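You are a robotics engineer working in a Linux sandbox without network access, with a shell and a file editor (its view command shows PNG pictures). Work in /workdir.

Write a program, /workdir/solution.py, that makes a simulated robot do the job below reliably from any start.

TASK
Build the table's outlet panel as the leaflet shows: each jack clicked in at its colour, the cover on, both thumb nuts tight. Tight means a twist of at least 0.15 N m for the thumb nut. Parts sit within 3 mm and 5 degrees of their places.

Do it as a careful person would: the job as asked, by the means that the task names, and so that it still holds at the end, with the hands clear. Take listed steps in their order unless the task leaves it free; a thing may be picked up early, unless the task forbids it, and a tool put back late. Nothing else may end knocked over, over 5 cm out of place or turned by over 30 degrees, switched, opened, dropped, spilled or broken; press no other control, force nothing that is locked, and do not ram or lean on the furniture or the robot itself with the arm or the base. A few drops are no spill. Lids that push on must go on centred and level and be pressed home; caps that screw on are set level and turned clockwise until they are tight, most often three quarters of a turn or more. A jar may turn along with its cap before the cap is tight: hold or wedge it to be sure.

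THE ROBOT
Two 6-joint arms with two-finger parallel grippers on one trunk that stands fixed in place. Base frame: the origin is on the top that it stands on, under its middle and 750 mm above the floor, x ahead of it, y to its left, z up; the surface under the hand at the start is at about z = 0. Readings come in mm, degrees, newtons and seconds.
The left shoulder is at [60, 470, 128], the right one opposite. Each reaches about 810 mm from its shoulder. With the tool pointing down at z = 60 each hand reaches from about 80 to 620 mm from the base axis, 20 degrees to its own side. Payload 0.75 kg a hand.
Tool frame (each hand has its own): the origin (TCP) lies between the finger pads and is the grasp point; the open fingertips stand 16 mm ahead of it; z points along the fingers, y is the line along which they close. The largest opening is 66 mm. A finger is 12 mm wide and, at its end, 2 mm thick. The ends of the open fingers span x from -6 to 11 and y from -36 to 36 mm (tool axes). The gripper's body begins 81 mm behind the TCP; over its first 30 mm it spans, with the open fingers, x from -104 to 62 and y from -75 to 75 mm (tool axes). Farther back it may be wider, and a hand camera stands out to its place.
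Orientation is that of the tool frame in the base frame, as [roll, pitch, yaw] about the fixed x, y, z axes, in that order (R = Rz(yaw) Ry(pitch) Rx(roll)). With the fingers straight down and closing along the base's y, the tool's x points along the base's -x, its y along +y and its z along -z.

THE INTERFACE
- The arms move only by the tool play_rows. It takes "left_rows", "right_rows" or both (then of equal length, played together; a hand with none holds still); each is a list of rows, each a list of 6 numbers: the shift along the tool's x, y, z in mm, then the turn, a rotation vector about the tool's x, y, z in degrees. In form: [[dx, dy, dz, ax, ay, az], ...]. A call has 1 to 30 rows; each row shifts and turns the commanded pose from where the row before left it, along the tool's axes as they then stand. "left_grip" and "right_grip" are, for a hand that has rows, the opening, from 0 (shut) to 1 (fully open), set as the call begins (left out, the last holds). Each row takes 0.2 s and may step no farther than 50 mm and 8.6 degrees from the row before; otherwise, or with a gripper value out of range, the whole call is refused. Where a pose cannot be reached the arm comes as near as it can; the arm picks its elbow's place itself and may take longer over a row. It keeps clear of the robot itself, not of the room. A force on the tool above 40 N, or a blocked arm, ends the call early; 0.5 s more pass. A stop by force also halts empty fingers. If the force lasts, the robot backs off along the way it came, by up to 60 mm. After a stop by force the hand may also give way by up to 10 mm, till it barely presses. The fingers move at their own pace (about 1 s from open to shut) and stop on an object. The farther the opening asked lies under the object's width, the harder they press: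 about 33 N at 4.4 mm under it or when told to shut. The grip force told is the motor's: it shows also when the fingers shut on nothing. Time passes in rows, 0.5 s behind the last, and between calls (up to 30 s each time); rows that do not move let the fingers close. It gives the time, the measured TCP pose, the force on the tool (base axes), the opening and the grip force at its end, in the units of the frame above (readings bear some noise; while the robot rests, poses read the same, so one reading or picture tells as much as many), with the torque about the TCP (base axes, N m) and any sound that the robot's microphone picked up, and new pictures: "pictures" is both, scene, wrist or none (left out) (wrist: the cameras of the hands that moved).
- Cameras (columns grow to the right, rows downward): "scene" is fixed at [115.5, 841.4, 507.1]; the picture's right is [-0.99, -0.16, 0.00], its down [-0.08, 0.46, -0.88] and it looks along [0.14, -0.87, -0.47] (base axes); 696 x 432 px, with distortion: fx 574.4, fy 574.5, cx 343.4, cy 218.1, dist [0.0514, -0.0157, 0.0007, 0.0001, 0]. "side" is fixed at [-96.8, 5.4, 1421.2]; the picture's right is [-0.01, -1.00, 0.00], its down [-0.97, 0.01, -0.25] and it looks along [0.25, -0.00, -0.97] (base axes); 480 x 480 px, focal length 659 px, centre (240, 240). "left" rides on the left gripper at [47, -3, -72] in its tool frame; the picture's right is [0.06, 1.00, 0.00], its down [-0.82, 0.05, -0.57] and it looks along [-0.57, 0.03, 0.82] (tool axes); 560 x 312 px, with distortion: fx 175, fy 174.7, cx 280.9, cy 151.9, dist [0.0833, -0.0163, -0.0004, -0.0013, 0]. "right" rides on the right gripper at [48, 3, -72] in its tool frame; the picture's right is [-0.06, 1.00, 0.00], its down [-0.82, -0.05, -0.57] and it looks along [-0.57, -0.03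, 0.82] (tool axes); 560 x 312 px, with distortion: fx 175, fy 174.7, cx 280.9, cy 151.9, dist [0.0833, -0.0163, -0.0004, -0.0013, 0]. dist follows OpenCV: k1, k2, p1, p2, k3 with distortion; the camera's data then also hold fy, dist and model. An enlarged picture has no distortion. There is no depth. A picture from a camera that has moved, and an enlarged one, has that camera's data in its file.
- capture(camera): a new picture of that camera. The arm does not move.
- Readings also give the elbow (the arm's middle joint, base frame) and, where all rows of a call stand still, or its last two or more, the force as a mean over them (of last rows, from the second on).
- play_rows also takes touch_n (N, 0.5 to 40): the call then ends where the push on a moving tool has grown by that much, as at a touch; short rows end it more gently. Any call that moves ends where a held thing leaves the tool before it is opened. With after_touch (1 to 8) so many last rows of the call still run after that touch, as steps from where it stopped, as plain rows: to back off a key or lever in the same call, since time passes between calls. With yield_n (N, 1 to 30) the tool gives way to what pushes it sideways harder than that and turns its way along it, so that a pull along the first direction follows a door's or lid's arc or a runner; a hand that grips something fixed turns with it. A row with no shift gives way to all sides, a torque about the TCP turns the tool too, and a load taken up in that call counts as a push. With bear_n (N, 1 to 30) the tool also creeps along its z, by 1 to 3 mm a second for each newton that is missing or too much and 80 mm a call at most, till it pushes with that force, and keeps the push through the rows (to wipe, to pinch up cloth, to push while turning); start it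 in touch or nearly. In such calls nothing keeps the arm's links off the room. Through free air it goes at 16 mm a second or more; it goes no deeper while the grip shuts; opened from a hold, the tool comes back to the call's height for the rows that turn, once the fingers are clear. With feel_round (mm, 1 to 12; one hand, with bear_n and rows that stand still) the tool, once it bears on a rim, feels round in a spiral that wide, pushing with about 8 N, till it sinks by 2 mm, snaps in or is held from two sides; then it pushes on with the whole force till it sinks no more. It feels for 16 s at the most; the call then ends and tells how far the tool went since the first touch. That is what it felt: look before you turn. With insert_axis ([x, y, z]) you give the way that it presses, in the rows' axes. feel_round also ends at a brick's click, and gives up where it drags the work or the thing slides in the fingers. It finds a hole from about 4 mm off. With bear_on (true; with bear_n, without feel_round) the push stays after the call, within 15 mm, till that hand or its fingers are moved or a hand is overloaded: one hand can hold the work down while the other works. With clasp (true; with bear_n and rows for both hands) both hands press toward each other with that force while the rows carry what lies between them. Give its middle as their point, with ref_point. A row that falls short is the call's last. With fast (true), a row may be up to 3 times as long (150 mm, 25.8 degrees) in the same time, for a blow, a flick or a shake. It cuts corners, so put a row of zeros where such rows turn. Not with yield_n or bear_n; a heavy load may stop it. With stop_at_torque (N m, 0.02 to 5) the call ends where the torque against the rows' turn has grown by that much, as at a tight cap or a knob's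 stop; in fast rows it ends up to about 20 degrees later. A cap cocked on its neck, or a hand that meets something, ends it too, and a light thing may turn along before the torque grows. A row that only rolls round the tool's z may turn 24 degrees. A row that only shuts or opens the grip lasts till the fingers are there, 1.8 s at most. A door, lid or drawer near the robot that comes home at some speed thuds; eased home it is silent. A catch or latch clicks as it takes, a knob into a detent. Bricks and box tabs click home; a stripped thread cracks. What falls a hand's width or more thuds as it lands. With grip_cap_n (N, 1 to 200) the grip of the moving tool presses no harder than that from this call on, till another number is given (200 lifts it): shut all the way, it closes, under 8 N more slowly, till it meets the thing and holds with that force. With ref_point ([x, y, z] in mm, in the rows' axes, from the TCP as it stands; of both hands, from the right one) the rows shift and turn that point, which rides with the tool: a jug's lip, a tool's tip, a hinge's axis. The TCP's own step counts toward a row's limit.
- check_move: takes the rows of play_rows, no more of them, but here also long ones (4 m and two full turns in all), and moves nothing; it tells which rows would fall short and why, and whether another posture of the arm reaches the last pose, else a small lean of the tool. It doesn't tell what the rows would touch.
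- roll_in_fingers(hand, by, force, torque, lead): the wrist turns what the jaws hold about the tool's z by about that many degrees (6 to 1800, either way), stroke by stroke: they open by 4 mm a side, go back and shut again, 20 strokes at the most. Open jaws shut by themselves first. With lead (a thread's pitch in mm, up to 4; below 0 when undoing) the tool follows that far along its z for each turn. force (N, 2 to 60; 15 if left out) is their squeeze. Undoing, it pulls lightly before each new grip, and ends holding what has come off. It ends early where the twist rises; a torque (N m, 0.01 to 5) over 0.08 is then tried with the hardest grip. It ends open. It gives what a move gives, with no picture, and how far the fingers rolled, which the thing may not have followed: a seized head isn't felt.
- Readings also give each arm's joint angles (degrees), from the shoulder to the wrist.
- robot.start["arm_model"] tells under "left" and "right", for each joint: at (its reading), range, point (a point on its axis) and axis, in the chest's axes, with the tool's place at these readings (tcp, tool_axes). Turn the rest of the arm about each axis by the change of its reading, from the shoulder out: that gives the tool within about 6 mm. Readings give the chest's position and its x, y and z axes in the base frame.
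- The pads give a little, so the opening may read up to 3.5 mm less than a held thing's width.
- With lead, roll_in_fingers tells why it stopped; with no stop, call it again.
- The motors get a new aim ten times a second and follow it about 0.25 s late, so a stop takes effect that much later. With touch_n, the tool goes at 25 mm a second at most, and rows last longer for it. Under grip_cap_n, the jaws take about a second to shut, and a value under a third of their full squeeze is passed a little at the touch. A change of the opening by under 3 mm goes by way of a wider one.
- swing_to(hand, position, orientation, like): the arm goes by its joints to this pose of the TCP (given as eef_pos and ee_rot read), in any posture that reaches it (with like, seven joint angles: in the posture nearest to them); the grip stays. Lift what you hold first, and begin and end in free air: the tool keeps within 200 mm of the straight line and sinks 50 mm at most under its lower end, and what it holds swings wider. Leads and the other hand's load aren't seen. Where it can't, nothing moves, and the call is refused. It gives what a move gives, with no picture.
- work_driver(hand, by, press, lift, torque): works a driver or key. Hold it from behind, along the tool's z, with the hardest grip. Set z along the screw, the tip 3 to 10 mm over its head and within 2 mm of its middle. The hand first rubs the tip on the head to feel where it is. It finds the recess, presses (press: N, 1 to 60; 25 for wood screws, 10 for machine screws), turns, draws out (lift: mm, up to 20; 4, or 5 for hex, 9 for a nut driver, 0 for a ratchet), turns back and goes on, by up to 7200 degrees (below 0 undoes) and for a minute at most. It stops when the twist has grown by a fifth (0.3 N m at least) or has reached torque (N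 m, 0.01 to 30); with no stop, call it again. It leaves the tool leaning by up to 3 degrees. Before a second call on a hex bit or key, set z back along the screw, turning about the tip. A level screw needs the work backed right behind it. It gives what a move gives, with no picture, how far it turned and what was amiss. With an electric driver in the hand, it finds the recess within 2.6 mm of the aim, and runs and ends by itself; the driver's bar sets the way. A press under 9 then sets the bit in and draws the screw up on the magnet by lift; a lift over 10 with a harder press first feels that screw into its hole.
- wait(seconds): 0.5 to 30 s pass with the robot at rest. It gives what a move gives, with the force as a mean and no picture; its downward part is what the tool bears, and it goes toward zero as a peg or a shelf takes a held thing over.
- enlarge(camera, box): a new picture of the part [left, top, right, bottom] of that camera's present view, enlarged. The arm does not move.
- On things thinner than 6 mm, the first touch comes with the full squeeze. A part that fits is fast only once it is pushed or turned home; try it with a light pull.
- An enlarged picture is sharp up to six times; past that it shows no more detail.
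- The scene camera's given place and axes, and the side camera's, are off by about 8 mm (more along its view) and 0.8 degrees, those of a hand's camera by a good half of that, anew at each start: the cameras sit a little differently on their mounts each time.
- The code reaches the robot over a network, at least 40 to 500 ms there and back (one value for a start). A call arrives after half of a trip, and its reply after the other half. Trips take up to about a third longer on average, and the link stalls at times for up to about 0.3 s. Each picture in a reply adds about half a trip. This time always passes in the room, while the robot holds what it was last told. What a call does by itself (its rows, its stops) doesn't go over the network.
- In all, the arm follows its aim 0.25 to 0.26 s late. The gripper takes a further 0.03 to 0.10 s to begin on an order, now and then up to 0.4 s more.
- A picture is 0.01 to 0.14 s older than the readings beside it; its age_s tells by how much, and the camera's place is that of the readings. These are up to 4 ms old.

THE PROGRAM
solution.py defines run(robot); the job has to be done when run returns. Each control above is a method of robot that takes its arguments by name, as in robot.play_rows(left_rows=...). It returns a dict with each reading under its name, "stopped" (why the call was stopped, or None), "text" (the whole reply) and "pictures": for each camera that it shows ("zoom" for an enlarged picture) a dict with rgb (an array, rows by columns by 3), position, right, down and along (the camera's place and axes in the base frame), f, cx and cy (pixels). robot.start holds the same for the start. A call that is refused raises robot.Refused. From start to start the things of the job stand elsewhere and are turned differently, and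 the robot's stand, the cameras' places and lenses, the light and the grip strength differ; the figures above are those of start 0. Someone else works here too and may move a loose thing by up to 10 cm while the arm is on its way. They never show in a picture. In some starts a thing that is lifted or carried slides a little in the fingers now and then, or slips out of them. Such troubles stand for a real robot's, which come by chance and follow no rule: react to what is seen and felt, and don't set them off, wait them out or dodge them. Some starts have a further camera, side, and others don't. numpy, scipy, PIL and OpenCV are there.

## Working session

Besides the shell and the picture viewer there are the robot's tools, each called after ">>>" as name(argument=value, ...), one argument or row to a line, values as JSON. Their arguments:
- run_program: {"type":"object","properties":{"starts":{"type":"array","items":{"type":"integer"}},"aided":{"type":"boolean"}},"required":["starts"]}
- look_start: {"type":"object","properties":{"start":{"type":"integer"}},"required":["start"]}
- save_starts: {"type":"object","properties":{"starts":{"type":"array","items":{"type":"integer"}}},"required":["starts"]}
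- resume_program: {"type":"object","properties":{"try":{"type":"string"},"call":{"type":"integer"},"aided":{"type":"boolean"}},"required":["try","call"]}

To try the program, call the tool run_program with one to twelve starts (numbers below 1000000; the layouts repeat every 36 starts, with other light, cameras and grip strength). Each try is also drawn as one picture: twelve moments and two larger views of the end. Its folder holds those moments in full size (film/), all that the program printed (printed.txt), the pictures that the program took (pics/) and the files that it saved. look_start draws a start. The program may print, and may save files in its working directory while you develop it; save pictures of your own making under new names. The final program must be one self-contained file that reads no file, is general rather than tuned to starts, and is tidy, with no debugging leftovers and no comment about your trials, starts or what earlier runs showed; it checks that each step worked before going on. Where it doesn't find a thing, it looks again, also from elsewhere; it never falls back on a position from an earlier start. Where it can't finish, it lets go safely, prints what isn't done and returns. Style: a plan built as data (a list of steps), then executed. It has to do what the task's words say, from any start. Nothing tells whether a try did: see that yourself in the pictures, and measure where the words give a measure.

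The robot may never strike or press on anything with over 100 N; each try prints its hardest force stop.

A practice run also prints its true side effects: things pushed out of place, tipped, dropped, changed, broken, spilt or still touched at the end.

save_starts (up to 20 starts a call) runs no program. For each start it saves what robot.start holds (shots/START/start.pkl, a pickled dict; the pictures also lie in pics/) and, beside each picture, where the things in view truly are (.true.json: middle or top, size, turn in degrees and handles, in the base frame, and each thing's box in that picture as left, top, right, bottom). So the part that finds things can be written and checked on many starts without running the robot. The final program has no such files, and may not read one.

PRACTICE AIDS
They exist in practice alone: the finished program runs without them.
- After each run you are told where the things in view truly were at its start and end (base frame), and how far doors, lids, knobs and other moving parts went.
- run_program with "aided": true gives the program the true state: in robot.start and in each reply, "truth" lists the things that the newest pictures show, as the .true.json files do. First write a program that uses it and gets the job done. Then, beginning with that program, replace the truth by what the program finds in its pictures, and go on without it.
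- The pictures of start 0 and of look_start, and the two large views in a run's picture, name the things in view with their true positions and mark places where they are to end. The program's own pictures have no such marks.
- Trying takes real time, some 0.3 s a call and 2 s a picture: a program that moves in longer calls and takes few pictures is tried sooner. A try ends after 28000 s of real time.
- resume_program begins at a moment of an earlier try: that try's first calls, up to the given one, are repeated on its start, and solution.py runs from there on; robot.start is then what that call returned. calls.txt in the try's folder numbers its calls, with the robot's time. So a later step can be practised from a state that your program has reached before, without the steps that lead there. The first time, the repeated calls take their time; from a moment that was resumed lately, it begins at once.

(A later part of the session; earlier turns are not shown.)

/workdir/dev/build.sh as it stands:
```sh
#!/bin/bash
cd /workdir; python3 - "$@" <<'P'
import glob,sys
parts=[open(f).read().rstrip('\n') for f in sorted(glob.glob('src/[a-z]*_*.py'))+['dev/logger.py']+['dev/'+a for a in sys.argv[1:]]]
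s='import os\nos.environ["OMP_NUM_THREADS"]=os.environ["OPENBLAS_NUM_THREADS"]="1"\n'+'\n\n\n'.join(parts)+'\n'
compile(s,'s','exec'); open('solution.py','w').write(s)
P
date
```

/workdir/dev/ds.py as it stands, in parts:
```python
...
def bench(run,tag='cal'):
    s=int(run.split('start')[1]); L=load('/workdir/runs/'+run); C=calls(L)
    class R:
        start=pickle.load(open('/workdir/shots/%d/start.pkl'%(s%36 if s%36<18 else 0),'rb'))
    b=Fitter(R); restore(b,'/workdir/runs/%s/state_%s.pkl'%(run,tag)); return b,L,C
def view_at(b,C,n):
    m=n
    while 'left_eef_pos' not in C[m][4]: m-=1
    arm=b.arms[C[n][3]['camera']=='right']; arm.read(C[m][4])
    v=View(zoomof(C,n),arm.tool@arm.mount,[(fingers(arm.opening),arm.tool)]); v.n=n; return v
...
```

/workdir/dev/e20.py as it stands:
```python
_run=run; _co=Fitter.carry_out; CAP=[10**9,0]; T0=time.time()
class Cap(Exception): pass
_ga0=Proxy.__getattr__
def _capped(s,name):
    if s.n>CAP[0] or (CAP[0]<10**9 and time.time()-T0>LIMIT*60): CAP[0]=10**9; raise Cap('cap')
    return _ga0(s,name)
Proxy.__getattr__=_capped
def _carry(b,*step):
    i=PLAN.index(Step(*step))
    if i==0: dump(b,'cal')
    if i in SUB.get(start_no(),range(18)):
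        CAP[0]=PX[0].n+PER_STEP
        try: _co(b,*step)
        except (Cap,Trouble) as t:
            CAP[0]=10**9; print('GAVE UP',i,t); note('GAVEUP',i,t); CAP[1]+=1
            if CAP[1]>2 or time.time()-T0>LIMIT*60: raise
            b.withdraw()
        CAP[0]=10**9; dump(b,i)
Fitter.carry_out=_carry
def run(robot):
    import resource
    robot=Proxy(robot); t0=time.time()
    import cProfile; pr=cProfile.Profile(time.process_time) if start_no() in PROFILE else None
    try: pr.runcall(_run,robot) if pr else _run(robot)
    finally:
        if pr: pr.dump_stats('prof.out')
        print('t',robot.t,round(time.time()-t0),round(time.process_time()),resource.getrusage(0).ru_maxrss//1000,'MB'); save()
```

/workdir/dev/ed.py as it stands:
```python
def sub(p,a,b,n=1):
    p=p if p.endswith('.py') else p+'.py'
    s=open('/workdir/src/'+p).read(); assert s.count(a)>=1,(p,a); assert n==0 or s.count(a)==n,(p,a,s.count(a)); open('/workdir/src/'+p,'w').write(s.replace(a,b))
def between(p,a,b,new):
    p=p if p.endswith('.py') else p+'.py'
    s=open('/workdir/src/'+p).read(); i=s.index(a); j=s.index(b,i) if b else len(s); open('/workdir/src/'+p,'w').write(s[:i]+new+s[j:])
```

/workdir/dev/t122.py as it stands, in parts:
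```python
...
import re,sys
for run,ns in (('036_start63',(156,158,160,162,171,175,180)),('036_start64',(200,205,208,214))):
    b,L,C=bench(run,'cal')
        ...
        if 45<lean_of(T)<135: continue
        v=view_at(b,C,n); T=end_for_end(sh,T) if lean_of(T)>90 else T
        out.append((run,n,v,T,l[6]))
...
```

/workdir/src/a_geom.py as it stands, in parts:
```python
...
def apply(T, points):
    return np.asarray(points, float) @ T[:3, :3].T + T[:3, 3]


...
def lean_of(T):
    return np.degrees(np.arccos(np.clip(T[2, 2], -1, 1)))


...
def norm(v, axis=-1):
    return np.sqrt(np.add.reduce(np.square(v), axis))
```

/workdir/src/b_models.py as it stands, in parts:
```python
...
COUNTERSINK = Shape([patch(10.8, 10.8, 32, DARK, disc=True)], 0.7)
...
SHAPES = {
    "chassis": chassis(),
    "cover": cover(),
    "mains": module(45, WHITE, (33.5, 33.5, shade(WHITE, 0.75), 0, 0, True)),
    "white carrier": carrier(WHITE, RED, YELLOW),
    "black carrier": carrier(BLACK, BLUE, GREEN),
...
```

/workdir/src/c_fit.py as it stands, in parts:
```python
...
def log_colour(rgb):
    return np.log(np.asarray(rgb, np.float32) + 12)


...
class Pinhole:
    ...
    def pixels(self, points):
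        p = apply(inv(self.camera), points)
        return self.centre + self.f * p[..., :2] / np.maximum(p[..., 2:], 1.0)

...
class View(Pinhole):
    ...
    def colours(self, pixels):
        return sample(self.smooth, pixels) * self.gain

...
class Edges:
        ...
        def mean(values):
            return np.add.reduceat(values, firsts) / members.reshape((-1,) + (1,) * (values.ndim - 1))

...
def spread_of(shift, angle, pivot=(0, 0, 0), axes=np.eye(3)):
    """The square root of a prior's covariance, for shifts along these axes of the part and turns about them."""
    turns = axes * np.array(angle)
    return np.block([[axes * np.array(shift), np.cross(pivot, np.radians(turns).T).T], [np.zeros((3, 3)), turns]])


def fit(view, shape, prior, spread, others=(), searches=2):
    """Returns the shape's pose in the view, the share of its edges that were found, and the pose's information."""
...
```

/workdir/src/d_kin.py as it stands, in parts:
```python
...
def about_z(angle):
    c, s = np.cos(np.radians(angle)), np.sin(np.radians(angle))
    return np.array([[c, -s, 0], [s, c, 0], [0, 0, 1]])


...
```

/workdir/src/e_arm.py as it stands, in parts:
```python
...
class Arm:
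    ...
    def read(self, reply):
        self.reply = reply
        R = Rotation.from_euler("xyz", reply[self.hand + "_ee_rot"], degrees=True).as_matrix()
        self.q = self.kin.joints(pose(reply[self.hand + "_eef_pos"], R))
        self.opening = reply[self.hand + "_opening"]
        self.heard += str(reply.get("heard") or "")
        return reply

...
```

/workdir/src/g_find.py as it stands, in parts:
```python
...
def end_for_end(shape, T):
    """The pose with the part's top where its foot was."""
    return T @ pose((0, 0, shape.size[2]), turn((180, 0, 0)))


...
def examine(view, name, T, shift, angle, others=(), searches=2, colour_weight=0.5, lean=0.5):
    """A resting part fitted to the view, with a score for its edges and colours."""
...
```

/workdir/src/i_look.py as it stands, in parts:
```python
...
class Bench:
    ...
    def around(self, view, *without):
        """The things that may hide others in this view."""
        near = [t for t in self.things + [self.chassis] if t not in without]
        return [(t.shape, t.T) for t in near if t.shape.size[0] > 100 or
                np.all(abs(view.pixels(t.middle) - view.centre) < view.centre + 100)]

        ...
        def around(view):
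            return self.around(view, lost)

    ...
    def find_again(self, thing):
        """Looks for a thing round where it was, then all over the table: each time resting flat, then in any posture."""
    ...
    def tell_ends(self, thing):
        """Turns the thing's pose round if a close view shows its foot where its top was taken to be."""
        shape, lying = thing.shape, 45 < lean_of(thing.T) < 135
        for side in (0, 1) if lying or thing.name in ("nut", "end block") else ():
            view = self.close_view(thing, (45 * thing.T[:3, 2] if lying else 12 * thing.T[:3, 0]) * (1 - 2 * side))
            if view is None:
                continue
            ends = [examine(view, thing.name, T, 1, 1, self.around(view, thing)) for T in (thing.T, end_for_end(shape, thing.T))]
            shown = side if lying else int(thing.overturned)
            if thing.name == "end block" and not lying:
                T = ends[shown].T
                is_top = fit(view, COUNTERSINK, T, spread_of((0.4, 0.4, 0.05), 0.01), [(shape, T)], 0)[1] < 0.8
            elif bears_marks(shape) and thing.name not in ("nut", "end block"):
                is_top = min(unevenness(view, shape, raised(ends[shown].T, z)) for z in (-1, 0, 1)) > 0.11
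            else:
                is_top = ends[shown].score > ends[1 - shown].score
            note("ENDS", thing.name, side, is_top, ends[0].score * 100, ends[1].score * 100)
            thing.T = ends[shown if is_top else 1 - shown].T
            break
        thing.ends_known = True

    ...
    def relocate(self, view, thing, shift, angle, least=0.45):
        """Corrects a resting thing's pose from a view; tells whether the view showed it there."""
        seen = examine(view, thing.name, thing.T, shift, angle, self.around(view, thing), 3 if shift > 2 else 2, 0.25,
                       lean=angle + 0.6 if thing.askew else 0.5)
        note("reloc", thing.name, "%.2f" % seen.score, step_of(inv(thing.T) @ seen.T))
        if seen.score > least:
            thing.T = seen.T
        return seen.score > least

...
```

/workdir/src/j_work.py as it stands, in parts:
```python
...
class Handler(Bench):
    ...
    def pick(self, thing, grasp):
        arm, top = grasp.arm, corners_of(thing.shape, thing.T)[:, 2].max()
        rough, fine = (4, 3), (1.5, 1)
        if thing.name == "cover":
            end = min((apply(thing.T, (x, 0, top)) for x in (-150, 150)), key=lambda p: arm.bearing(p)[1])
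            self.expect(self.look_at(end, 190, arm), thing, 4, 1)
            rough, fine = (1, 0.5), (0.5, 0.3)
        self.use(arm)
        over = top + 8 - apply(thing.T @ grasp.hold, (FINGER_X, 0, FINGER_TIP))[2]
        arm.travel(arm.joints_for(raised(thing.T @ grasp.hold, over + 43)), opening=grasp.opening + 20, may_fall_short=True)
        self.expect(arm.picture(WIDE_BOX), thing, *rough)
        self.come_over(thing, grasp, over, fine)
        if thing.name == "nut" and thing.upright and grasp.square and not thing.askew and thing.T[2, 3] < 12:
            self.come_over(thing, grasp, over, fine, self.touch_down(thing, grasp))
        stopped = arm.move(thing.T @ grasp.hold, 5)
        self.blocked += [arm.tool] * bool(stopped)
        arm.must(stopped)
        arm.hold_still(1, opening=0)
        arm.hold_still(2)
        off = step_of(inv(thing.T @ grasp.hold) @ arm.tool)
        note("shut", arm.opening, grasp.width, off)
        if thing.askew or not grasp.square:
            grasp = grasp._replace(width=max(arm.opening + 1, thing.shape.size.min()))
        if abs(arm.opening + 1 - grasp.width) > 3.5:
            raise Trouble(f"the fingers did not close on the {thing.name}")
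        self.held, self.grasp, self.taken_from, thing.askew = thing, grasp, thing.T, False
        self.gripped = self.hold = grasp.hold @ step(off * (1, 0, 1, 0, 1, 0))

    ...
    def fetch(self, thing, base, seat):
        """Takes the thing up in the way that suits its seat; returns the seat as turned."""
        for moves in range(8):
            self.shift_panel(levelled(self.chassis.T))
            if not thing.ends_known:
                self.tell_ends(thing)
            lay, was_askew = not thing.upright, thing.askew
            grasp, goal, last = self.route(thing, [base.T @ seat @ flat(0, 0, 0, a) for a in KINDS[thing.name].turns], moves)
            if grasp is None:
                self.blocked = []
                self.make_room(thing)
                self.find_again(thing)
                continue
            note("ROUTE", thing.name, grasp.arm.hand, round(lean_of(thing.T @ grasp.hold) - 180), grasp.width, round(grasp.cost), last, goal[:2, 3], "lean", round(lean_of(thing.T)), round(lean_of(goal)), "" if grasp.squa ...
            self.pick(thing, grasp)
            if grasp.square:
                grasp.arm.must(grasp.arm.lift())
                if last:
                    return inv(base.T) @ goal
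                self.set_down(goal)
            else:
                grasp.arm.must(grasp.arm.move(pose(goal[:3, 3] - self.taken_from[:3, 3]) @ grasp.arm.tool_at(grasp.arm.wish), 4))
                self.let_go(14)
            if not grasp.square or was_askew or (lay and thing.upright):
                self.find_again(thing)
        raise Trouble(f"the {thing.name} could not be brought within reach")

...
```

View /tmp/a.png

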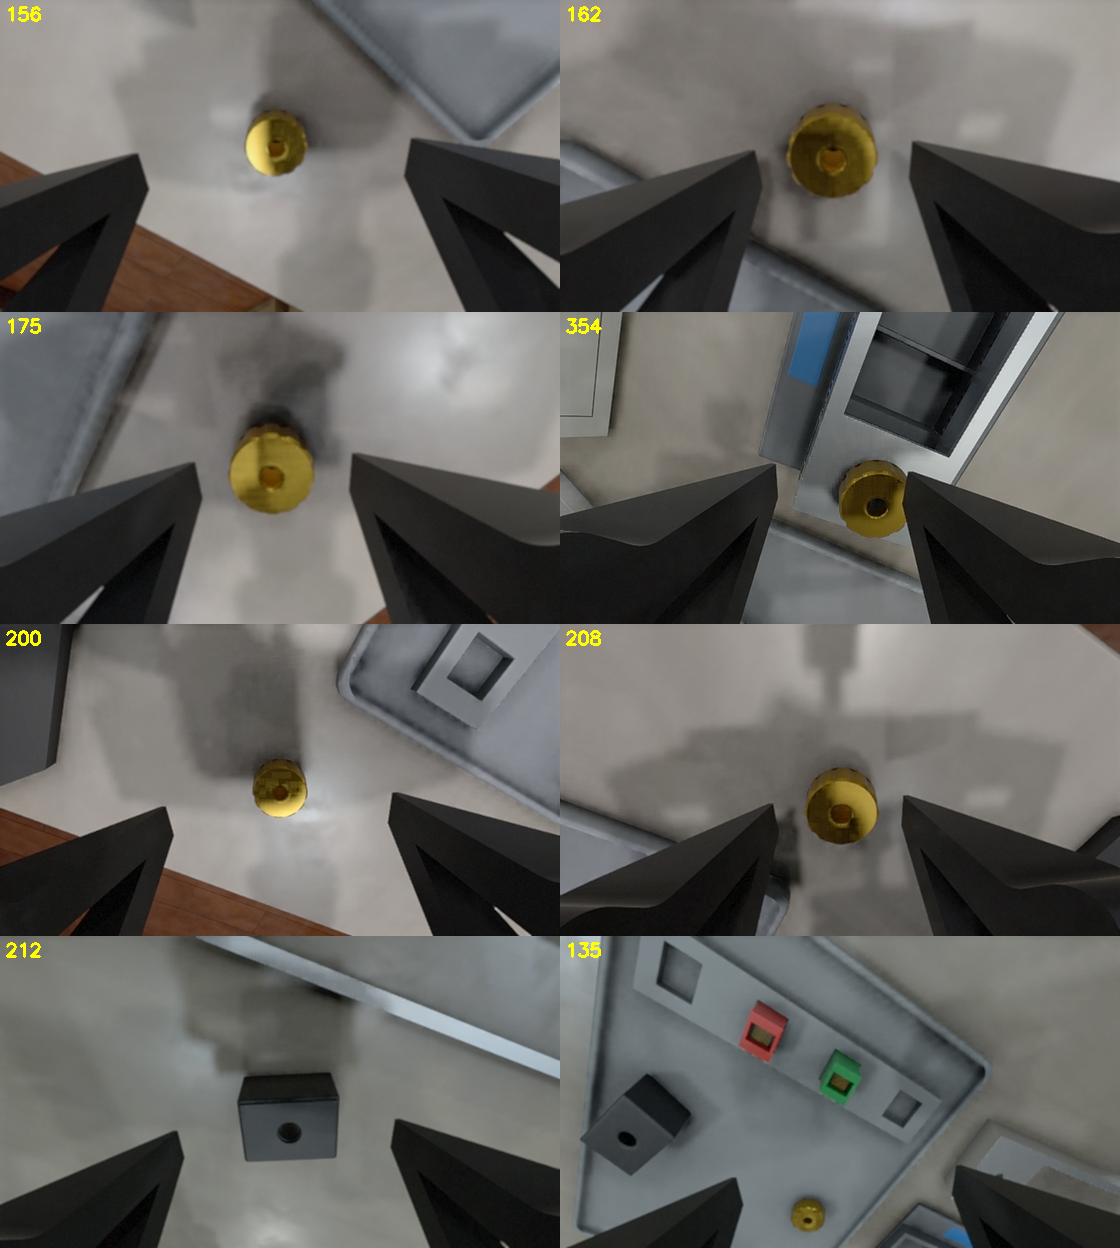

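```bash
cd /workdir/dev; python3 - <<'E'
s=open('t122.py').read()
s=s.replace("        v=view_at(b,C,n); T=end","        try: v=view_at(b,C,n)\n        except KeyError: continue\n        T=end")
s=s[:s.index("for run,ns in")]+s[s.index("ims=[]"):]
open('t122.py','w').write(s)
E
python3 t122.py
```

```text
030_start45 1133 True 0.64 0.29 0.50
030_start45 1323 True 0.62 0.46 0.50
031_start37 588 True 0.74 0.23 0.51
031_start37 860 True 0.87 0.70 0.29
031_start58 744 True 0.93 0.81 0.39
031_start81 825 True 0.84 0.22 0.25
032_start49 160 True 0.68 0.45 0.00
036_start70 212 True 0.80 0.61 0.69
```

View /tmp/a.png

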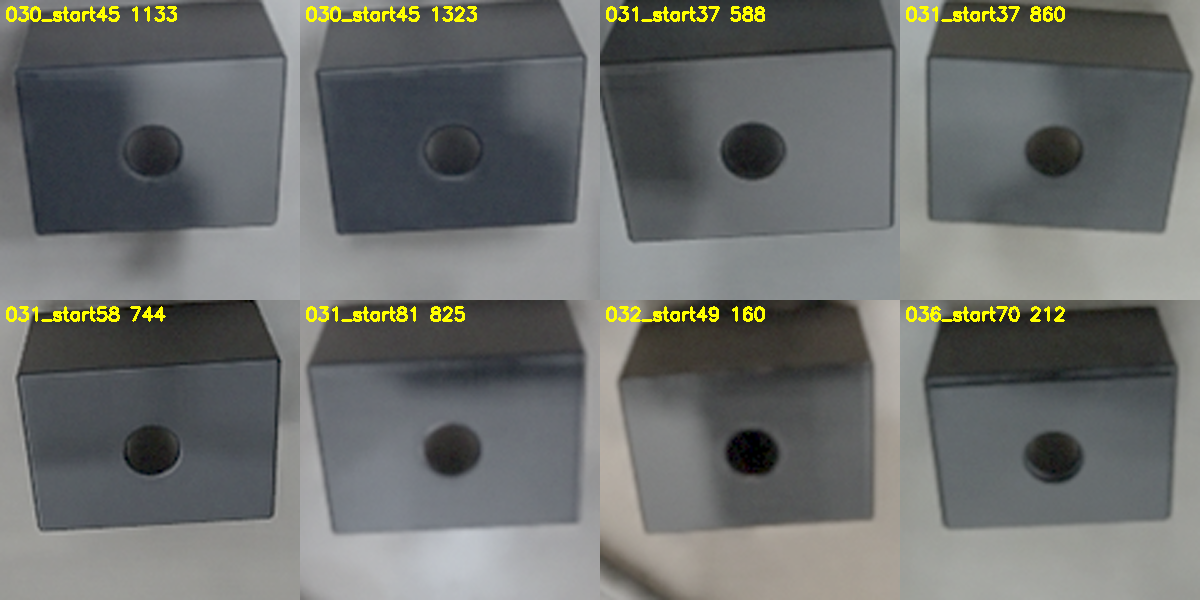

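```bash
cd /workdir/dev; cat > t123.py <<'E'
from ds import *
import vis
sh=SHAPES['end block']
def mouth_width(view,T):
    """The width of the dark hole in an end block's upper face."""
    widths=np.arange(7.0,13.0,0.1)
    rays=np.array([about_z(a)[:,0] for a in range(0,360,10)])
    rings=apply(T,widths[:,None,None]/2*rays+(0,0,32))
    light=log_colour(view.colours(view.pixels(rings))).mean(2)
    return np.mean(widths[np.gradient(light,axis=0).argmax(0)]), widths[np.gradient(gaussian_filter1d(light.mean(1),2)).argmax()], widths[np.gradient(gaussian_filter1d(np.exp(light).mean(1),2)).argmax()]
runs=['036_start70','026_start9','027_start14','030_start45','031_start37','031_start58','031_start81','032_start49']+['030_start%d'%s for s in range(18,24)]+['031_start%d'%s for s in (41,42,44,46,48,50)]
for run in runs:
    try: b,L,C=bench(run,'cal')
    except Exception as x: print(run,x); continue
    ls=[l.split() for l in open('../runs/%s/notes.txt'%run) if 'reloc end block' in l]; out=[]
    for l in ls[-40:]:
        n=int(l[0]); e=[e for e in L if e[0]=='fit' and e[1]==n and e[2]=='end block'][0]; T=e[5][0]
        if 30<lean_of(T)<150 or float(l[5])<0.5: continue
        try: v=view_at(b,C,n)
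        except KeyError: out='nopath'; break
        T=end_for_end(sh,T) if lean_of(T)>90 else T
        d=norm(apply(T,(0,0,32))-v.camera[:3,3])
        if d>145: continue
        U=examine(v,'end block',T,1,1).T
        out.append('%d:%.1f/%.1f/%.1f(%.2f)'%(n,*mouth_width(v,U),fit(v,COUNTERSINK,U,spread_of((0.4,0.4,0.05),0.01),[(sh,U)],0)[1]))
    print(run,*out)
E
time python3 t123.py; ls ../runs/026_start9 ../runs/027_start14 | head -30
```

```text
036_start70 145:8.8/9.0/9.4(0.08) 147:8.8/9.0/9.4(0.30) 216:8.6/8.6/8.8(0.33) 239:10.2/10.5/11.3(0.76)
026_start9 n o p a t h
027_start14 n o p a t h
030_start45 680:8.7/8.8/9.4(0.58) 888:9.3/9.7/9.6(0.55) 1113:9.5/9.7/9.6(0.50) 1133:9.2/9.6/9.8(0.50) 1135:9.6/9.8/9.9(0.50) 1137:9.1/9.6/9.7(0.64) 1251:9.2/9.5/9.5(0.54) 1274:9.6/10.1/10.2(0.59) 1305:9.2/9.4/9.7(0.44) 1323:9.0/9.7/9.6(0.50) 1330:9.6/9.9/9.9(0.59) 1376:9.8/9.5/9.6(0.42)
031_start37 588:9.2/9.3/9.8(0.51) 592:9.4/9.6/9.6(0.44) 594:9.5/9.7/9.5(0.73) 704:9.5/9.9/9.9(0.44) 706:9.6/9.8/9.8(0.52) 860:9.1/9.4/9.6(0.29) 865:9.4/9.6/9.7(0.45) 867:9.4/9.6/9.8(0.64) 937:9.4/9.9/10.0(0.52) 946:9.1/9.1/9.4(0.34) 949:9.1/9.2/9.3(0.38) 951:9.1/9.1/9.2(0.32) 970:9.4/9.5/9.5(0.49) 1038:9.6/9.3/8.1(0.43)
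031_start58 604:9.1/9.1/9.4(0.59) 690:9.9/10.3/10.4(0.62) 704:9.2/9.2/9.4(0.55) 721:9.6/9.7/9.7(0.50) 723:9.5/9.7/9.6(0.54) 744:9.2/9.3/9.5(0.39) 749:9.4/9.6/9.7(0.44) 751:9.2/9.4/9.5(0.67) 775:9.8/10.8/10.8(0.70)
031_start81 694:8.7/8.7/9.4(0.44) 696:8.7/8.9/9.4(0.50) 781:10.3/10.8/11.4(0.45) 809:9.2/9.3/9.6(0.37) 825:8.7/8.9/9.3(0.25) 838:9.1/10.1/7.3(0.51) 857:9.3/9.5/9.6(0.54) 859:9.3/9.6/9.6(0.55) 884:9.7/10.5/10.5(0.63)
032_start49 141:9.3/9.3/9.4(0.38) 164:9.2/9.5/9.6(0.42) 188:9.6/9.9/10.1(0.54) 194:8.7/8.8/9.1(0.00) 215:9.2/9.5/9.7(0.44)
030_start18 564:8.8/9.0/9.3(0.15) 567:9.0/9.0/9.3(0.25) 595:9.8/10.1/10.2(0.67) 605:8.8/9.0/9.2(0.17) 608:8.9/9.0/9.2(0.18) 627:9.3/9.3/9.4(0.44) 664:9.6/10.1/10.1(0.64)
030_start19 598:8.9/8.9/9.1(0.18) 600:8.6/8.6/8.8(0.54) 616:9.3/9.7/9.5(0.49) 618:9.3/8.9/9.1(0.66) 644:9.7/10.5/9.6(0.52) 648:9.0/9.0/9.4(0.32) 650:9.1/8.8/9.1(0.55) 680:9.3/9.7/9.8(0.73)
030_start20 626:8.9/8.9/9.1(0.35) 644:9.2/9.4/9.4(0.20) 646:9.1/9.3/9.5(0.24) 683:9.5/10.0/10.1(0.55) 688:8.7/8.8/9.3(0.00) 690:9.0/9.2/9.5(0.41) 709:9.4/9.6/9.6(0.40) 740:9.3/10.7/8.3(0.69)
030_start21 579:9.0/9.0/9.3(0.47) 608:9.5/10.2/10.2(0.62) 614:8.9/8.9/9.4(0.19) 633:9.0/9.1/9.4(0.42) 636:9.5/9.8/9.8(0.53) 638:9.5/9.8/9.8(0.58) 662:9.6/10.0/10.0(0.57)
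030_start22 688:8.8/8.9/9.2(0.19) 690:8.9/9.0/9.2(0.33) 771:9.4/10.3/10.3(0.56) 773:8.6/8.9/9.3(0.18) 775:8.6/8.9/9.4(0.31) 793:9.4/9.6/9.6(0.44) 795:9.5/9.7/9.7(0.70) 797:9.5/9.7/9.7(0.68) 854:10.0/10.1/12.9(0.60)
030_start23 1280:8.8/8.9/9.5(0.38) 1282:9.2/9.3/9.7(0.61) 1303:9.5/10.0/10.0(0.46) 1307:8.8/8.8/9.5(0.49) 1309:8.9/8.9/9.7(0.46) 1326:9.1/9.3/9.3(0.31) 1328:9.1/9.2/9.2(0.59) 1354:9.1/10.2/10.2(0.47)
031_start41 600:9.4/7.4/7.4(0.30) 602:9.4/7.4/7.4(0.37) 657:9.9/9.3/9.5(0.36) 659:9.0/9.0/9.3(0.31) 661:9.3/9.7/10.1(0.48) 680:9.5/10.0/10.0(0.51) 704:9.9/10.4/10.4(0.66)
031_start42 636:9.0/8.9/9.2(0.23) 638:8.8/8.8/9.0(0.29) 640:8.6/8.8/8.9(0.24) 741:9.4/9.7/9.7(0.52) 743:9.4/9.6/9.6(0.52) 777:9.3/9.9/10.1(0.47) 781:8.7/8.8/9.2(0.32) 783:8.9/8.9/9.2(0.37) 800:9.5/9.7/9.7(0.44) 802:9.5/9.6/9.7(0.58) 829:9.6/10.1/10.1(0.53)
031_start44 696:9.1/9.0/9.2(0.38) 698:9.1/8.9/9.1(0.62) 737:9.5/10.0/10.0(0.62) 747:9.1/9.6/9.8(0.44) 750:9.1/9.8/9.9(0.46) 767:9.5/9.6/9.7(0.44) 769:9.6/9.6/9.6(0.52) 857:9.5/9.8/9.8(0.44) 859:9.5/9.6/9.7(0.66) 1006:9.5/9.9/10.0(0.51) 1008:9.6/10.0/10.0(0.59) 1010:9.7/10.0/10.0(0.52) 1127:10.1/9.9/10.0(0.53)
031_start46 552:9.3/9.3/9.7(0.44) 554:9.4/9.4/9.7(0.49) 583:9.1/10.1/10.0(0.56) 587:9.2/9.3/9.5(0.40) 589:9.6/9.7/9.8(0.64) 608:9.5/9.6/9.6(0.45) 633:9.6/9.9/9.9(0.59)
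031_start48 718:8.4/8.6/9.1(0.00) 721:8.7/8.8/9.3(0.06) 737:9.4/10.1/10.0(0.47) 739:9.0/9.6/9.5(0.62) 774:9.4/9.9/10.0(0.51) 785:8.9/9.0/9.2(0.23) 788:8.9/8.7/8.8(0.18) 790:8.9/8.9/9.1(0.31) 792:8.9/8.9/9.1(0.29) 811:9.6/10.1/10.2(0.51) 813:9.6/10.2/10.2(0.51) 845:9.6/9.9/10.0(0.63)
031_start50 600:9.3/9.2/9.4(0.64) 602:9.2/9.2/9.4(0.55) 722:9.5/9.7/9.6(0.55) 818:9.5/10.6/10.8(0.73) 820:8.9/9.0/9.1(0.20) 822:8.9/8.6/8.8(0.47) 824:8.8/8.7/8.8(0.38) 843:9.4/9.7/9.7(0.46) 971:9.4/9.7/9.7(0.52) 1002:10.1/10.2/12.9(0.64)
../runs/026_start9:
calls.txt
film.png
log.pkl
notes.txt
printed.txt
solution.py
state_0.pkl
state_12.pkl
state_13.pkl
state_3.pkl
state_8.pkl
state_cal.pkl

../runs/027_start14:
calls.txt
film.png
log.pkl
notes.txt
printed.txt
solution.py
state_0.pkl
state_1.pkl
state_10.pkl
state_11.pkl
state_12.pkl
state_13.pkl
state_2.pkl
state_3.pkl
state_4.pkl
real	0m17.730s
user	0m25.264s
sys	0m0.549s
```

```bash
cd /workdir/dev; cat > /tmp/e.py <<'E'
from ed import *
sub('i_look','[(shape, T)], 0)[1] < 0.8','[(shape, T)], 0)[1] < 0.68')
sub('i_look','''self.around(view, thing), 3 if shift > 2 else 2, 0.25,
                       lean=angle + 0.6 if thing.askew else 0.5)''','''self.around(view, thing), 3 if shift > 2 else 2,
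                       colour_weight=0.12 if thing.name == "nut" else 0.25, lean=angle + 0.6 if thing.askew else 0.5)''')
sub('j_work','''thing.name == "nut" and thing.upright and grasp.square and not thing.askew''','''thing.name == "nut" and thing.upright and lean_of(grasp.hold) > 175 and not thing.askew''')
sub('k_fit','''                self.find_again(thing)

    def screw_on''','''                self.find_again(thing)
            elif thing.name == "nut" and not thing.fitted:
                thing.ends_known = thing.askew

    def screw_on''')
E
PYTHONPATH=. python3 /tmp/e.py; sed -i 's/^SUB=.*/SUB={63:[15,16],64:[15,17],65:[15,16],66:[15,17],67:[15,16],71:[15,17]}/; s/^FLIP={/FLIP={71:(17,180),/' sub.py; cd ..; dev/build.sh e20.py sub.py
```

```text
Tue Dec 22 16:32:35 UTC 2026
```

>>> run_program(
  starts=[63,64,65,66,67,71],
)

```text
start 63: the program ran to its end; ended at 822 s after 551 calls; force stops 0; side effects: none; picture: runs/037_start63/film.png
truly, at the start (base frame, mm): outlet chassis middle [463.0, -31.0, 27.0], turned 92.0 degrees; mains module middle [558.0, 245.0, 18.0], turned 137.0 degrees; jack carrier middle [450.0, 293.0, 23.0], turned 157.0 degrees; video module middle [544.0, 342.0, 18.0], turned -94.0 degrees; jack carrier middle [205.0, 389.0, 18.0], turned -66.0 degrees; fuse module middle [336.0, 303.0, 23.0], turned 166.0 degrees; mains module middle [360.0, -39.0, 18.0], turned -5.0 degrees; blank module middle [316.0, 365.0, 23.0], turned -107.0 degrees; charger module middle [162.0, 305.0, 18.0], turned -32.0 degrees; barrier middle [300.0, 230.0, 21.0], turned -90.0 degrees; end block middle [553.0, -326.0, 16.0], turned -75.0 degrees; end block middle [153.0, -323.0, 16.0], turned -136.0 degrees; outlet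 cover middle [226.0, -29.0, 12.0], turned -106.0 degrees; data jack middle [327.0, -364.0, 18.0], turned 9.0 degrees; data jack middle [331.0, -270.0, 18.0], turned 80.0 degrees; data jack middle [257.0, -475.0, 13.0], turned -23.0 degrees
truly, at the end (base frame, mm): outlet chassis middle [463.0, -31.0, 27.0], turned 92.0 degrees; mains module middle [558.0, 245.0, 18.0], turned 137.0 degrees; jack carrier middle [450.0, 293.0, 23.0], turned 157.0 degrees; video module middle [544.0, 342.0, 18.0], turned -94.0 degrees; jack carrier middle [205.0, 389.0, 18.0], turned -66.0 degrees; fuse module middle [336.0, 303.0, 23.0], turned 166.0 degrees; mains module middle [360.0, -39.0, 18.0], turned -5.0 degrees; blank module middle [316.0, 365.0, 23.0], turned -107.0 degrees; charger module middle [162.0, 305.0, 18.0], turned -32.0 degrees; barrier middle [300.0, 230.0, 21.0], turned -90.0 degrees; end block middle [553.0, -326.0, 16.0], turned -75.0 degrees; end block middle [153.0, -323.0, 16.0], turned -136.0 degrees; outlet cover middle [464.0, -31.0, 31.0], turned 92.0 degrees; data jack middle [327.0, -364.0, 18.0], turned 9.0 degrees; data jack middle [331.0, -270.0, 18.0], turned 80.0 degrees; data jack middle [257.0, -475.0, 13.0], turned -23.0 degrees
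Trouble: the right arm was stopped: out of reach.
Trouble: the nut is not where it was expected.
Trouble: the nut is not where it was expected.
Trouble: the nut is not where it was expected.
Trouble: the nut is not where it was expected.
Trouble: the nut is not where it was expected.
Trouble: the nut is not where it was expected.
Trouble: the nut is not where it was expected.
Trouble: the nut is not where it was expected.
GAVE UP 16 the nut could not be fitted
The outlet panel is built.
t 821.5 743 190 343 MB

start 64: the program ran to its end; ended at 977 s after 606 calls; force stops 0; side effects: none; picture: runs/037_start64/film.png
truly, at the start (base frame, mm): outlet chassis middle [393.0, -16.0, 27.0], turned -91.0 degrees; mains module middle [377.0, 315.0, 23.0], turned 71.0 degrees; jack carrier middle [181.0, 336.0, 18.0], turned -165.0 degrees; video module middle [392.0, 228.0, 23.0], turned -23.0 degrees; jack carrier middle [453.0, 294.0, 23.0], turned 84.0 degrees; fuse module middle [558.0, 339.0, 18.0], turned -164.0 degrees; mains module middle [308.0, 314.0, 23.0], turned -9.0 degrees; blank module middle [300.0, 370.0, 23.0], turned -90.0 degrees; charger module middle [105.0, 171.0, 18.0], turned -51.0 degrees; barrier middle [300.0, 230.0, 21.0], turned -90.0 degrees; end block middle [133.0, -142.0, 16.0], turned 81.0 degrees; end block middle [390.0, -394.0, 21.0], turned -68.0 degrees; outlet cover middle [241.0, -33.0, 12.0], turned -103.0 degrees; data jack middle [302.0, -355.0, 18.0], turned -90.0 degrees; data jack middle [302.0, -271.0, 18.0], turned -90.0 degrees; data jack middle [131.0, -306.0, 13.0], turned 22.0 degrees
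truly, at the end (base frame, mm): outlet chassis middle [393.0, -16.0, 27.0], turned -91.0 degrees; mains module middle [377.0, 315.0, 23.0], turned 71.0 degrees; jack carrier middle [181.0, 336.0, 18.0], turned -165.0 degrees; video module middle [392.0, 228.0, 23.0], turned -23.0 degrees; jack carrier middle [453.0, 294.0, 23.0], turned 84.0 degrees; fuse module middle [558.0, 339.0, 18.0], turned -164.0 degrees; mains module middle [308.0, 314.0, 23.0], turned -9.0 degrees; blank module middle [300.0, 370.0, 23.0], turned -90.0 degrees; charger module middle [105.0, 171.0, 18.0], turned -51.0 degrees; barrier middle [300.0, 230.0, 21.0], turned -90.0 degrees; end block middle [133.0, -142.0, 16.0], turned 81.0 degrees; end block middle [390.0, -394.0, 21.0], turned -68.0 degrees; outlet cover middle [393.0, -15.0, 31.0], turned 89.0 degrees; data jack middle [302.0, -355.0, 18.0], turned -90.0 degrees; data jack middle [302.0, -271.0, 18.0], turned -90.0 degrees; data jack middle [131.0, -306.0, 13.0], turned 22.0 degrees
Trouble: the nut is not where it was expected.
Trouble: the nut is not where it was expected.
Trouble: the nut is not where it was expected.
Trouble: the nut is not where it was expected.
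Trouble: the nut is not where it was expected.
Trouble: the nut is not where it was expected.
Trouble: the nut is not where it was expected.
Trouble: the nut is not where it was expected.
Trouble: the nut is not where it was expected.
GAVE UP 17 the nut could not be fitted
The outlet panel is built.
t 977.1 842 222 346 MB

start 65: the program ran to its end; ended at 1105 s after 641 calls; force stops 0; side effects: none; picture: runs/037_start65/film.png
truly, at the start (base frame, mm): outlet chassis middle [416.0, -122.0, 27.0], turned -85.0 degrees; mains module middle [540.0, 342.0, 18.0], turned 167.0 degrees; jack carrier middle [458.0, 187.0, 23.0], turned -166.0 degrees; video module middle [520.0, 9.0, 18.0], turned -1.0 degrees; jack carrier middle [294.0, 263.0, 23.0], turned 58.0 degrees; fuse module middle [556.0, 142.0, 18.0], turned -21.0 degrees; mains module middle [375.0, 171.0, 23.0], turned 36.0 degrees; blank module middle [179.0, 153.0, 18.0], turned 4.0 degrees; charger module middle [103.0, 107.0, 18.0], turned 67.0 degrees; barrier middle [300.0, 130.0, 21.0], turned -90.0 degrees; end block middle [136.0, -242.0, 16.0], turned 173.0 degrees; end block middle [556.0, -498.0, 16.0], turned -130.0 degrees; outlet cover middle [296.0, -119.0, 12.0], turned -91.0 degrees; data jack middle [275.0, -446.0, 18.0], turned 179.0 degrees; data jack middle [188.0, -356.0, 13.0], turned 84.0 degrees; data jack middle [212.0, -517.0, 13.0], turned -67.0 degrees
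truly, at the end (base frame, mm): outlet chassis middle [416.0, -122.0, 27.0], turned -85.0 degrees; mains module middle [540.0, 342.0, 18.0], turned 167.0 degrees; jack carrier middle [458.0, 187.0, 23.0], turned -166.0 degrees; video module middle [520.0, 9.0, 18.0], turned -1.0 degrees; jack carrier middle [294.0, 263.0, 23.0], turned 58.0 degrees; fuse module middle [556.0, 142.0, 18.0], turned -21.0 degrees; mains module middle [375.0, 171.0, 23.0], turned 36.0 degrees; blank module middle [179.0, 153.0, 18.0], turned 4.0 degrees; charger module middle [103.0, 107.0, 18.0], turned 67.0 degrees; barrier middle [300.0, 130.0, 21.0], turned -90.0 degrees; end block middle [136.0, -242.0, 16.0], turned 173.0 degrees; end block middle [556.0, -498.0, 16.0], turned -130.0 degrees; outlet cover middle [417.0, -122.0, 31.0], turned 95.0 degrees; data jack middle [275.0, -446.0, 18.0], turned 179.0 degrees; data jack middle [188.0, -356.0, 13.0], turned 84.0 degrees; data jack middle [212.0, -517.0, 13.0], turned -67.0 degrees
Trouble: the nut is not where it was expected.
Trouble: the nut is not where it was expected.
Trouble: the nut is not where it was expected.
Trouble: the nut is not where it was expected.
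Trouble: the nut is not where it was expected.
Trouble: the nut is not where it was expected.
Trouble: it found no way there; nothing moved.
Trouble: the nut is not where it was expected.
Trouble: the nut is not where it was expected.
GAVE UP 16 the nut could not be fitted
The outlet panel is built.
t 1105.0 904 216 337 MB

start 66: the program ran to its end; ended at 848 s after 524 calls; force stops 0; side effects: none; picture: runs/037_start66/film.png
truly, at the start (base frame, mm): outlet chassis middle [431.0, -76.0, 27.0], turned -87.0 degrees; mains module middle [553.0, 344.0, 18.0], turned -64.0 degrees; jack carrier middle [557.0, 245.0, 18.0], turned -140.0 degrees; video module middle [149.0, -18.0, 18.0], turned 169.0 degrees; jack carrier middle [101.0, 126.0, 18.0], turned 58.0 degrees; fuse module middle [404.0, 172.0, 23.0], turned -176.0 degrees; mains module middle [195.0, 166.0, 18.0], turned -5.0 degrees; blank module middle [317.0, 317.0, 23.0], turned 107.0 degrees; charger module middle [185.0, 255.0, 18.0], turned -29.0 degrees; barrier middle [300.0, 180.0, 21.0], turned -90.0 degrees; end block middle [455.0, -438.0, 21.0], turned -46.0 degrees; end block middle [559.0, -419.0, 16.0], turned 101.0 degrees; outlet cover middle [294.0, -75.0, 12.0], turned -91.0 degrees; data jack middle [340.0, -402.0, 18.0], turned 91.0 degrees; data jack middle [187.0, -310.0, 13.0], turned -93.0 degrees; data jack middle [301.0, -508.0, 13.0], turned -124.0 degrees
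truly, at the end (base frame, mm): outlet chassis middle [431.0, -76.0, 27.0], turned -87.0 degrees; mains module middle [553.0, 344.0, 18.0], turned -64.0 degrees; jack carrier middle [557.0, 245.0, 18.0], turned -140.0 degrees; video module middle [149.0, -18.0, 18.0], turned 169.0 degrees; jack carrier middle [101.0, 126.0, 18.0], turned 58.0 degrees; fuse module middle [404.0, 172.0, 23.0], turned -176.0 degrees; mains module middle [195.0, 166.0, 18.0], turned -5.0 degrees; blank module middle [317.0, 317.0, 23.0], turned 107.0 degrees; charger module middle [185.0, 255.0, 18.0], turned -29.0 degrees; barrier middle [300.0, 180.0, 21.0], turned -90.0 degrees; end block middle [455.0, -438.0, 21.0], turned -46.0 degrees; end block middle [559.0, -419.0, 16.0], turned 101.0 degrees; outlet cover middle [431.0, -75.0, 31.0], turned 93.0 degrees; data jack middle [340.0, -402.0, 18.0], turned 91.0 degrees; data jack middle [187.0, -310.0, 13.0], turned -93.0 degrees; data jack middle [301.0, -508.0, 13.0], turned -124.0 degrees
Trouble: the nut is not where it was expected.
Trouble: the nut is not where it was expected.
Trouble: the nut is not where it was expected.
Trouble: the nut is not where it was expected.
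Trouble: the nut is not where it was expected.
Trouble: the nut is not where it was expected.
Trouble: the nut is not where it was expected.
Trouble: the nut is not where it was expected.
Trouble: the nut is not where it was expected.
GAVE UP 17 the nut could not be fitted
The outlet panel is built.
t 847.9 737 179 333 MB

start 67: the program ran to its end; ended at 982 s after 588 calls; force stops 0; side effects: none; picture: runs/037_start67/film.png
truly, at the start (base frame, mm): outlet chassis middle [389.0, -12.0, 27.0], turned -91.0 degrees; mains module middle [555.0, 263.0, 18.0], turned 143.0 degrees; jack carrier middle [557.0, 346.0, 18.0], turned 130.0 degrees; video module middle [174.0, 176.0, 18.0], turned -169.0 degrees; jack carrier middle [434.0, 311.0, 23.0], turned -15.0 degrees; fuse module middle [131.0, 287.0, 18.0], turned 26.0 degrees; mains module middle [494.0, 61.0, 18.0], turned -81.0 degrees; blank module middle [306.0, 359.0, 23.0], turned 122.0 degrees; charger module middle [201.0, 253.0, 18.0], turned 63.0 degrees; barrier middle [299.0, 239.0, 21.0], turned -88.0 degrees; end block middle [134.0, -183.0, 16.0], turned 99.0 degrees; end block middle [490.0, -470.0, 16.0], turned 127.0 degrees; outlet cover middle [280.0, -7.0, 12.0], turned -92.0 degrees; data jack middle [232.0, -434.0, 13.0], turned -49.0 degrees; data jack middle [300.0, -267.0, 18.0], turned -90.0 degrees; data jack middle [204.0, -370.0, 13.0], turned 57.0 degrees
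truly, at the end (base frame, mm): outlet chassis middle [389.0, -12.0, 27.0], turned -91.0 degrees; mains module middle [555.0, 263.0, 18.0], turned 143.0 degrees; jack carrier middle [557.0, 346.0, 18.0], turned 130.0 degrees; video module middle [174.0, 176.0, 18.0], turned -169.0 degrees; jack carrier middle [434.0, 311.0, 23.0], turned -15.0 degrees; fuse module middle [131.0, 287.0, 18.0], turned 26.0 degrees; mains module middle [494.0, 61.0, 18.0], turned -81.0 degrees; blank module middle [306.0, 359.0, 23.0], turned 122.0 degrees; charger module middle [201.0, 253.0, 18.0], turned 63.0 degrees; barrier middle [299.0, 239.0, 21.0], turned -88.0 degrees; end block middle [134.0, -183.0, 16.0], turned 99.0 degrees; end block middle [490.0, -470.0, 16.0], turned 127.0 degrees; outlet cover middle [388.0, -11.0, 31.0], turned 89.0 degrees; data jack middle [232.0, -434.0, 13.0], turned -49.0 degrees; data jack middle [300.0, -267.0, 18.0], turned -90.0 degrees; data jack middle [204.0, -370.0, 13.0], turned 57.0 degrees
Trouble: the nut is not where it was expected.
Trouble: the nut is not where it was expected.
Trouble: the nut is not where it was expected.
Trouble: the nut is not where it was expected.
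Trouble: the nut is not where it was expected.
Trouble: the nut is not where it was expected.
Trouble: the nut is not where it was expected.
Trouble: the nut is not where it was expected.
Trouble: the nut is not where it was expected.
GAVE UP 16 the nut could not be fitted
Trouble: the left arm was stopped: out of reach.
Trouble: the left arm was stopped: out of reach.
The outlet panel is built.
Trouble: the left arm was stopped: out of reach.
Trouble: the left arm was stopped: out of reach.
t 982.1 821 207 338 MB

start 71: the program ran to its end; ended at 1247 s after 696 calls; force stops 0; side effects: none; picture: runs/037_start71/film.png
truly, at the start (base frame, mm): outlet chassis middle [385.0, -161.0, 27.0], turned -89.0 degrees; mains module middle [550.0, 85.0, 18.0], turned 88.0 degrees; jack carrier middle [305.0, 125.0, 23.0], turned -144.0 degrees; video module middle [362.0, 80.0, 23.0], turned 3.0 degrees; jack carrier middle [475.0, 214.0, 23.0], turned 174.0 degrees; fuse module middle [387.0, 137.0, 23.0], turned -116.0 degrees; mains module middle [478.0, -83.0, 18.0], turned 104.0 degrees; blank module middle [132.0, 45.0, 18.0], turned -9.0 degrees; charger module middle [190.0, 38.0, 18.0], turned -96.0 degrees; barrier middle [300.0, 80.0, 21.0], turned -90.0 degrees; end block middle [453.0, -617.0, 16.0], turned -59.0 degrees; end block middle [559.0, -523.0, 16.0], turned 157.0 degrees; outlet cover middle [290.0, -181.0, 12.0], turned -89.0 degrees; data jack middle [146.0, -332.0, 13.0], turned 171.0 degrees; data jack middle [142.0, -258.0, 13.0], turned 26.0 degrees; data jack middle [199.0, -376.0, 13.0], turned -16.0 degrees
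truly, at the end (base frame, mm): outlet chassis middle [378.0, -163.0, 27.0], turned -88.0 degrees; mains module middle [550.0, 85.0, 18.0], turned 88.0 degrees; jack carrier middle [305.0, 125.0, 23.0], turned -144.0 degrees; video module middle [362.0, 80.0, 23.0], turned 3.0 degrees; jack carrier middle [475.0, 214.0, 23.0], turned 174.0 degrees; fuse module middle [387.0, 137.0, 23.0], turned -116.0 degrees; mains module middle [478.0, -83.0, 18.0], turned 104.0 degrees; blank module middle [132.0, 45.0, 18.0], turned -9.0 degrees; charger module middle [242.0, -29.0, 18.0], turned -100.0 degrees; barrier middle [300.0, 80.0, 21.0], turned -90.0 degrees; end block middle [453.0, -617.0, 16.0], turned -59.0 degrees; end block middle [559.0, -523.0, 16.0], turned 157.0 degrees; outlet cover middle [377.0, -164.0, 31.0], turned 92.0 degrees; data jack middle [146.0, -332.0, 13.0], turned 171.0 degrees; data jack middle [142.0, -258.0, 13.0], turned 26.0 degrees; data jack middle [199.0, -376.0, 13.0], turned -16.0 degrees
Trouble: the nut is not where it was expected.
Trouble: the nut is not where it was expected.
Trouble: the nut is not where it was expected.
Trouble: the nut is not where it was expected.
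Trouble: the nut is not where it was expected.
GAVE UP 17 cap
Stopped: cap. Not fitted: nut.
t 1246.9 965 195 902 MB
```

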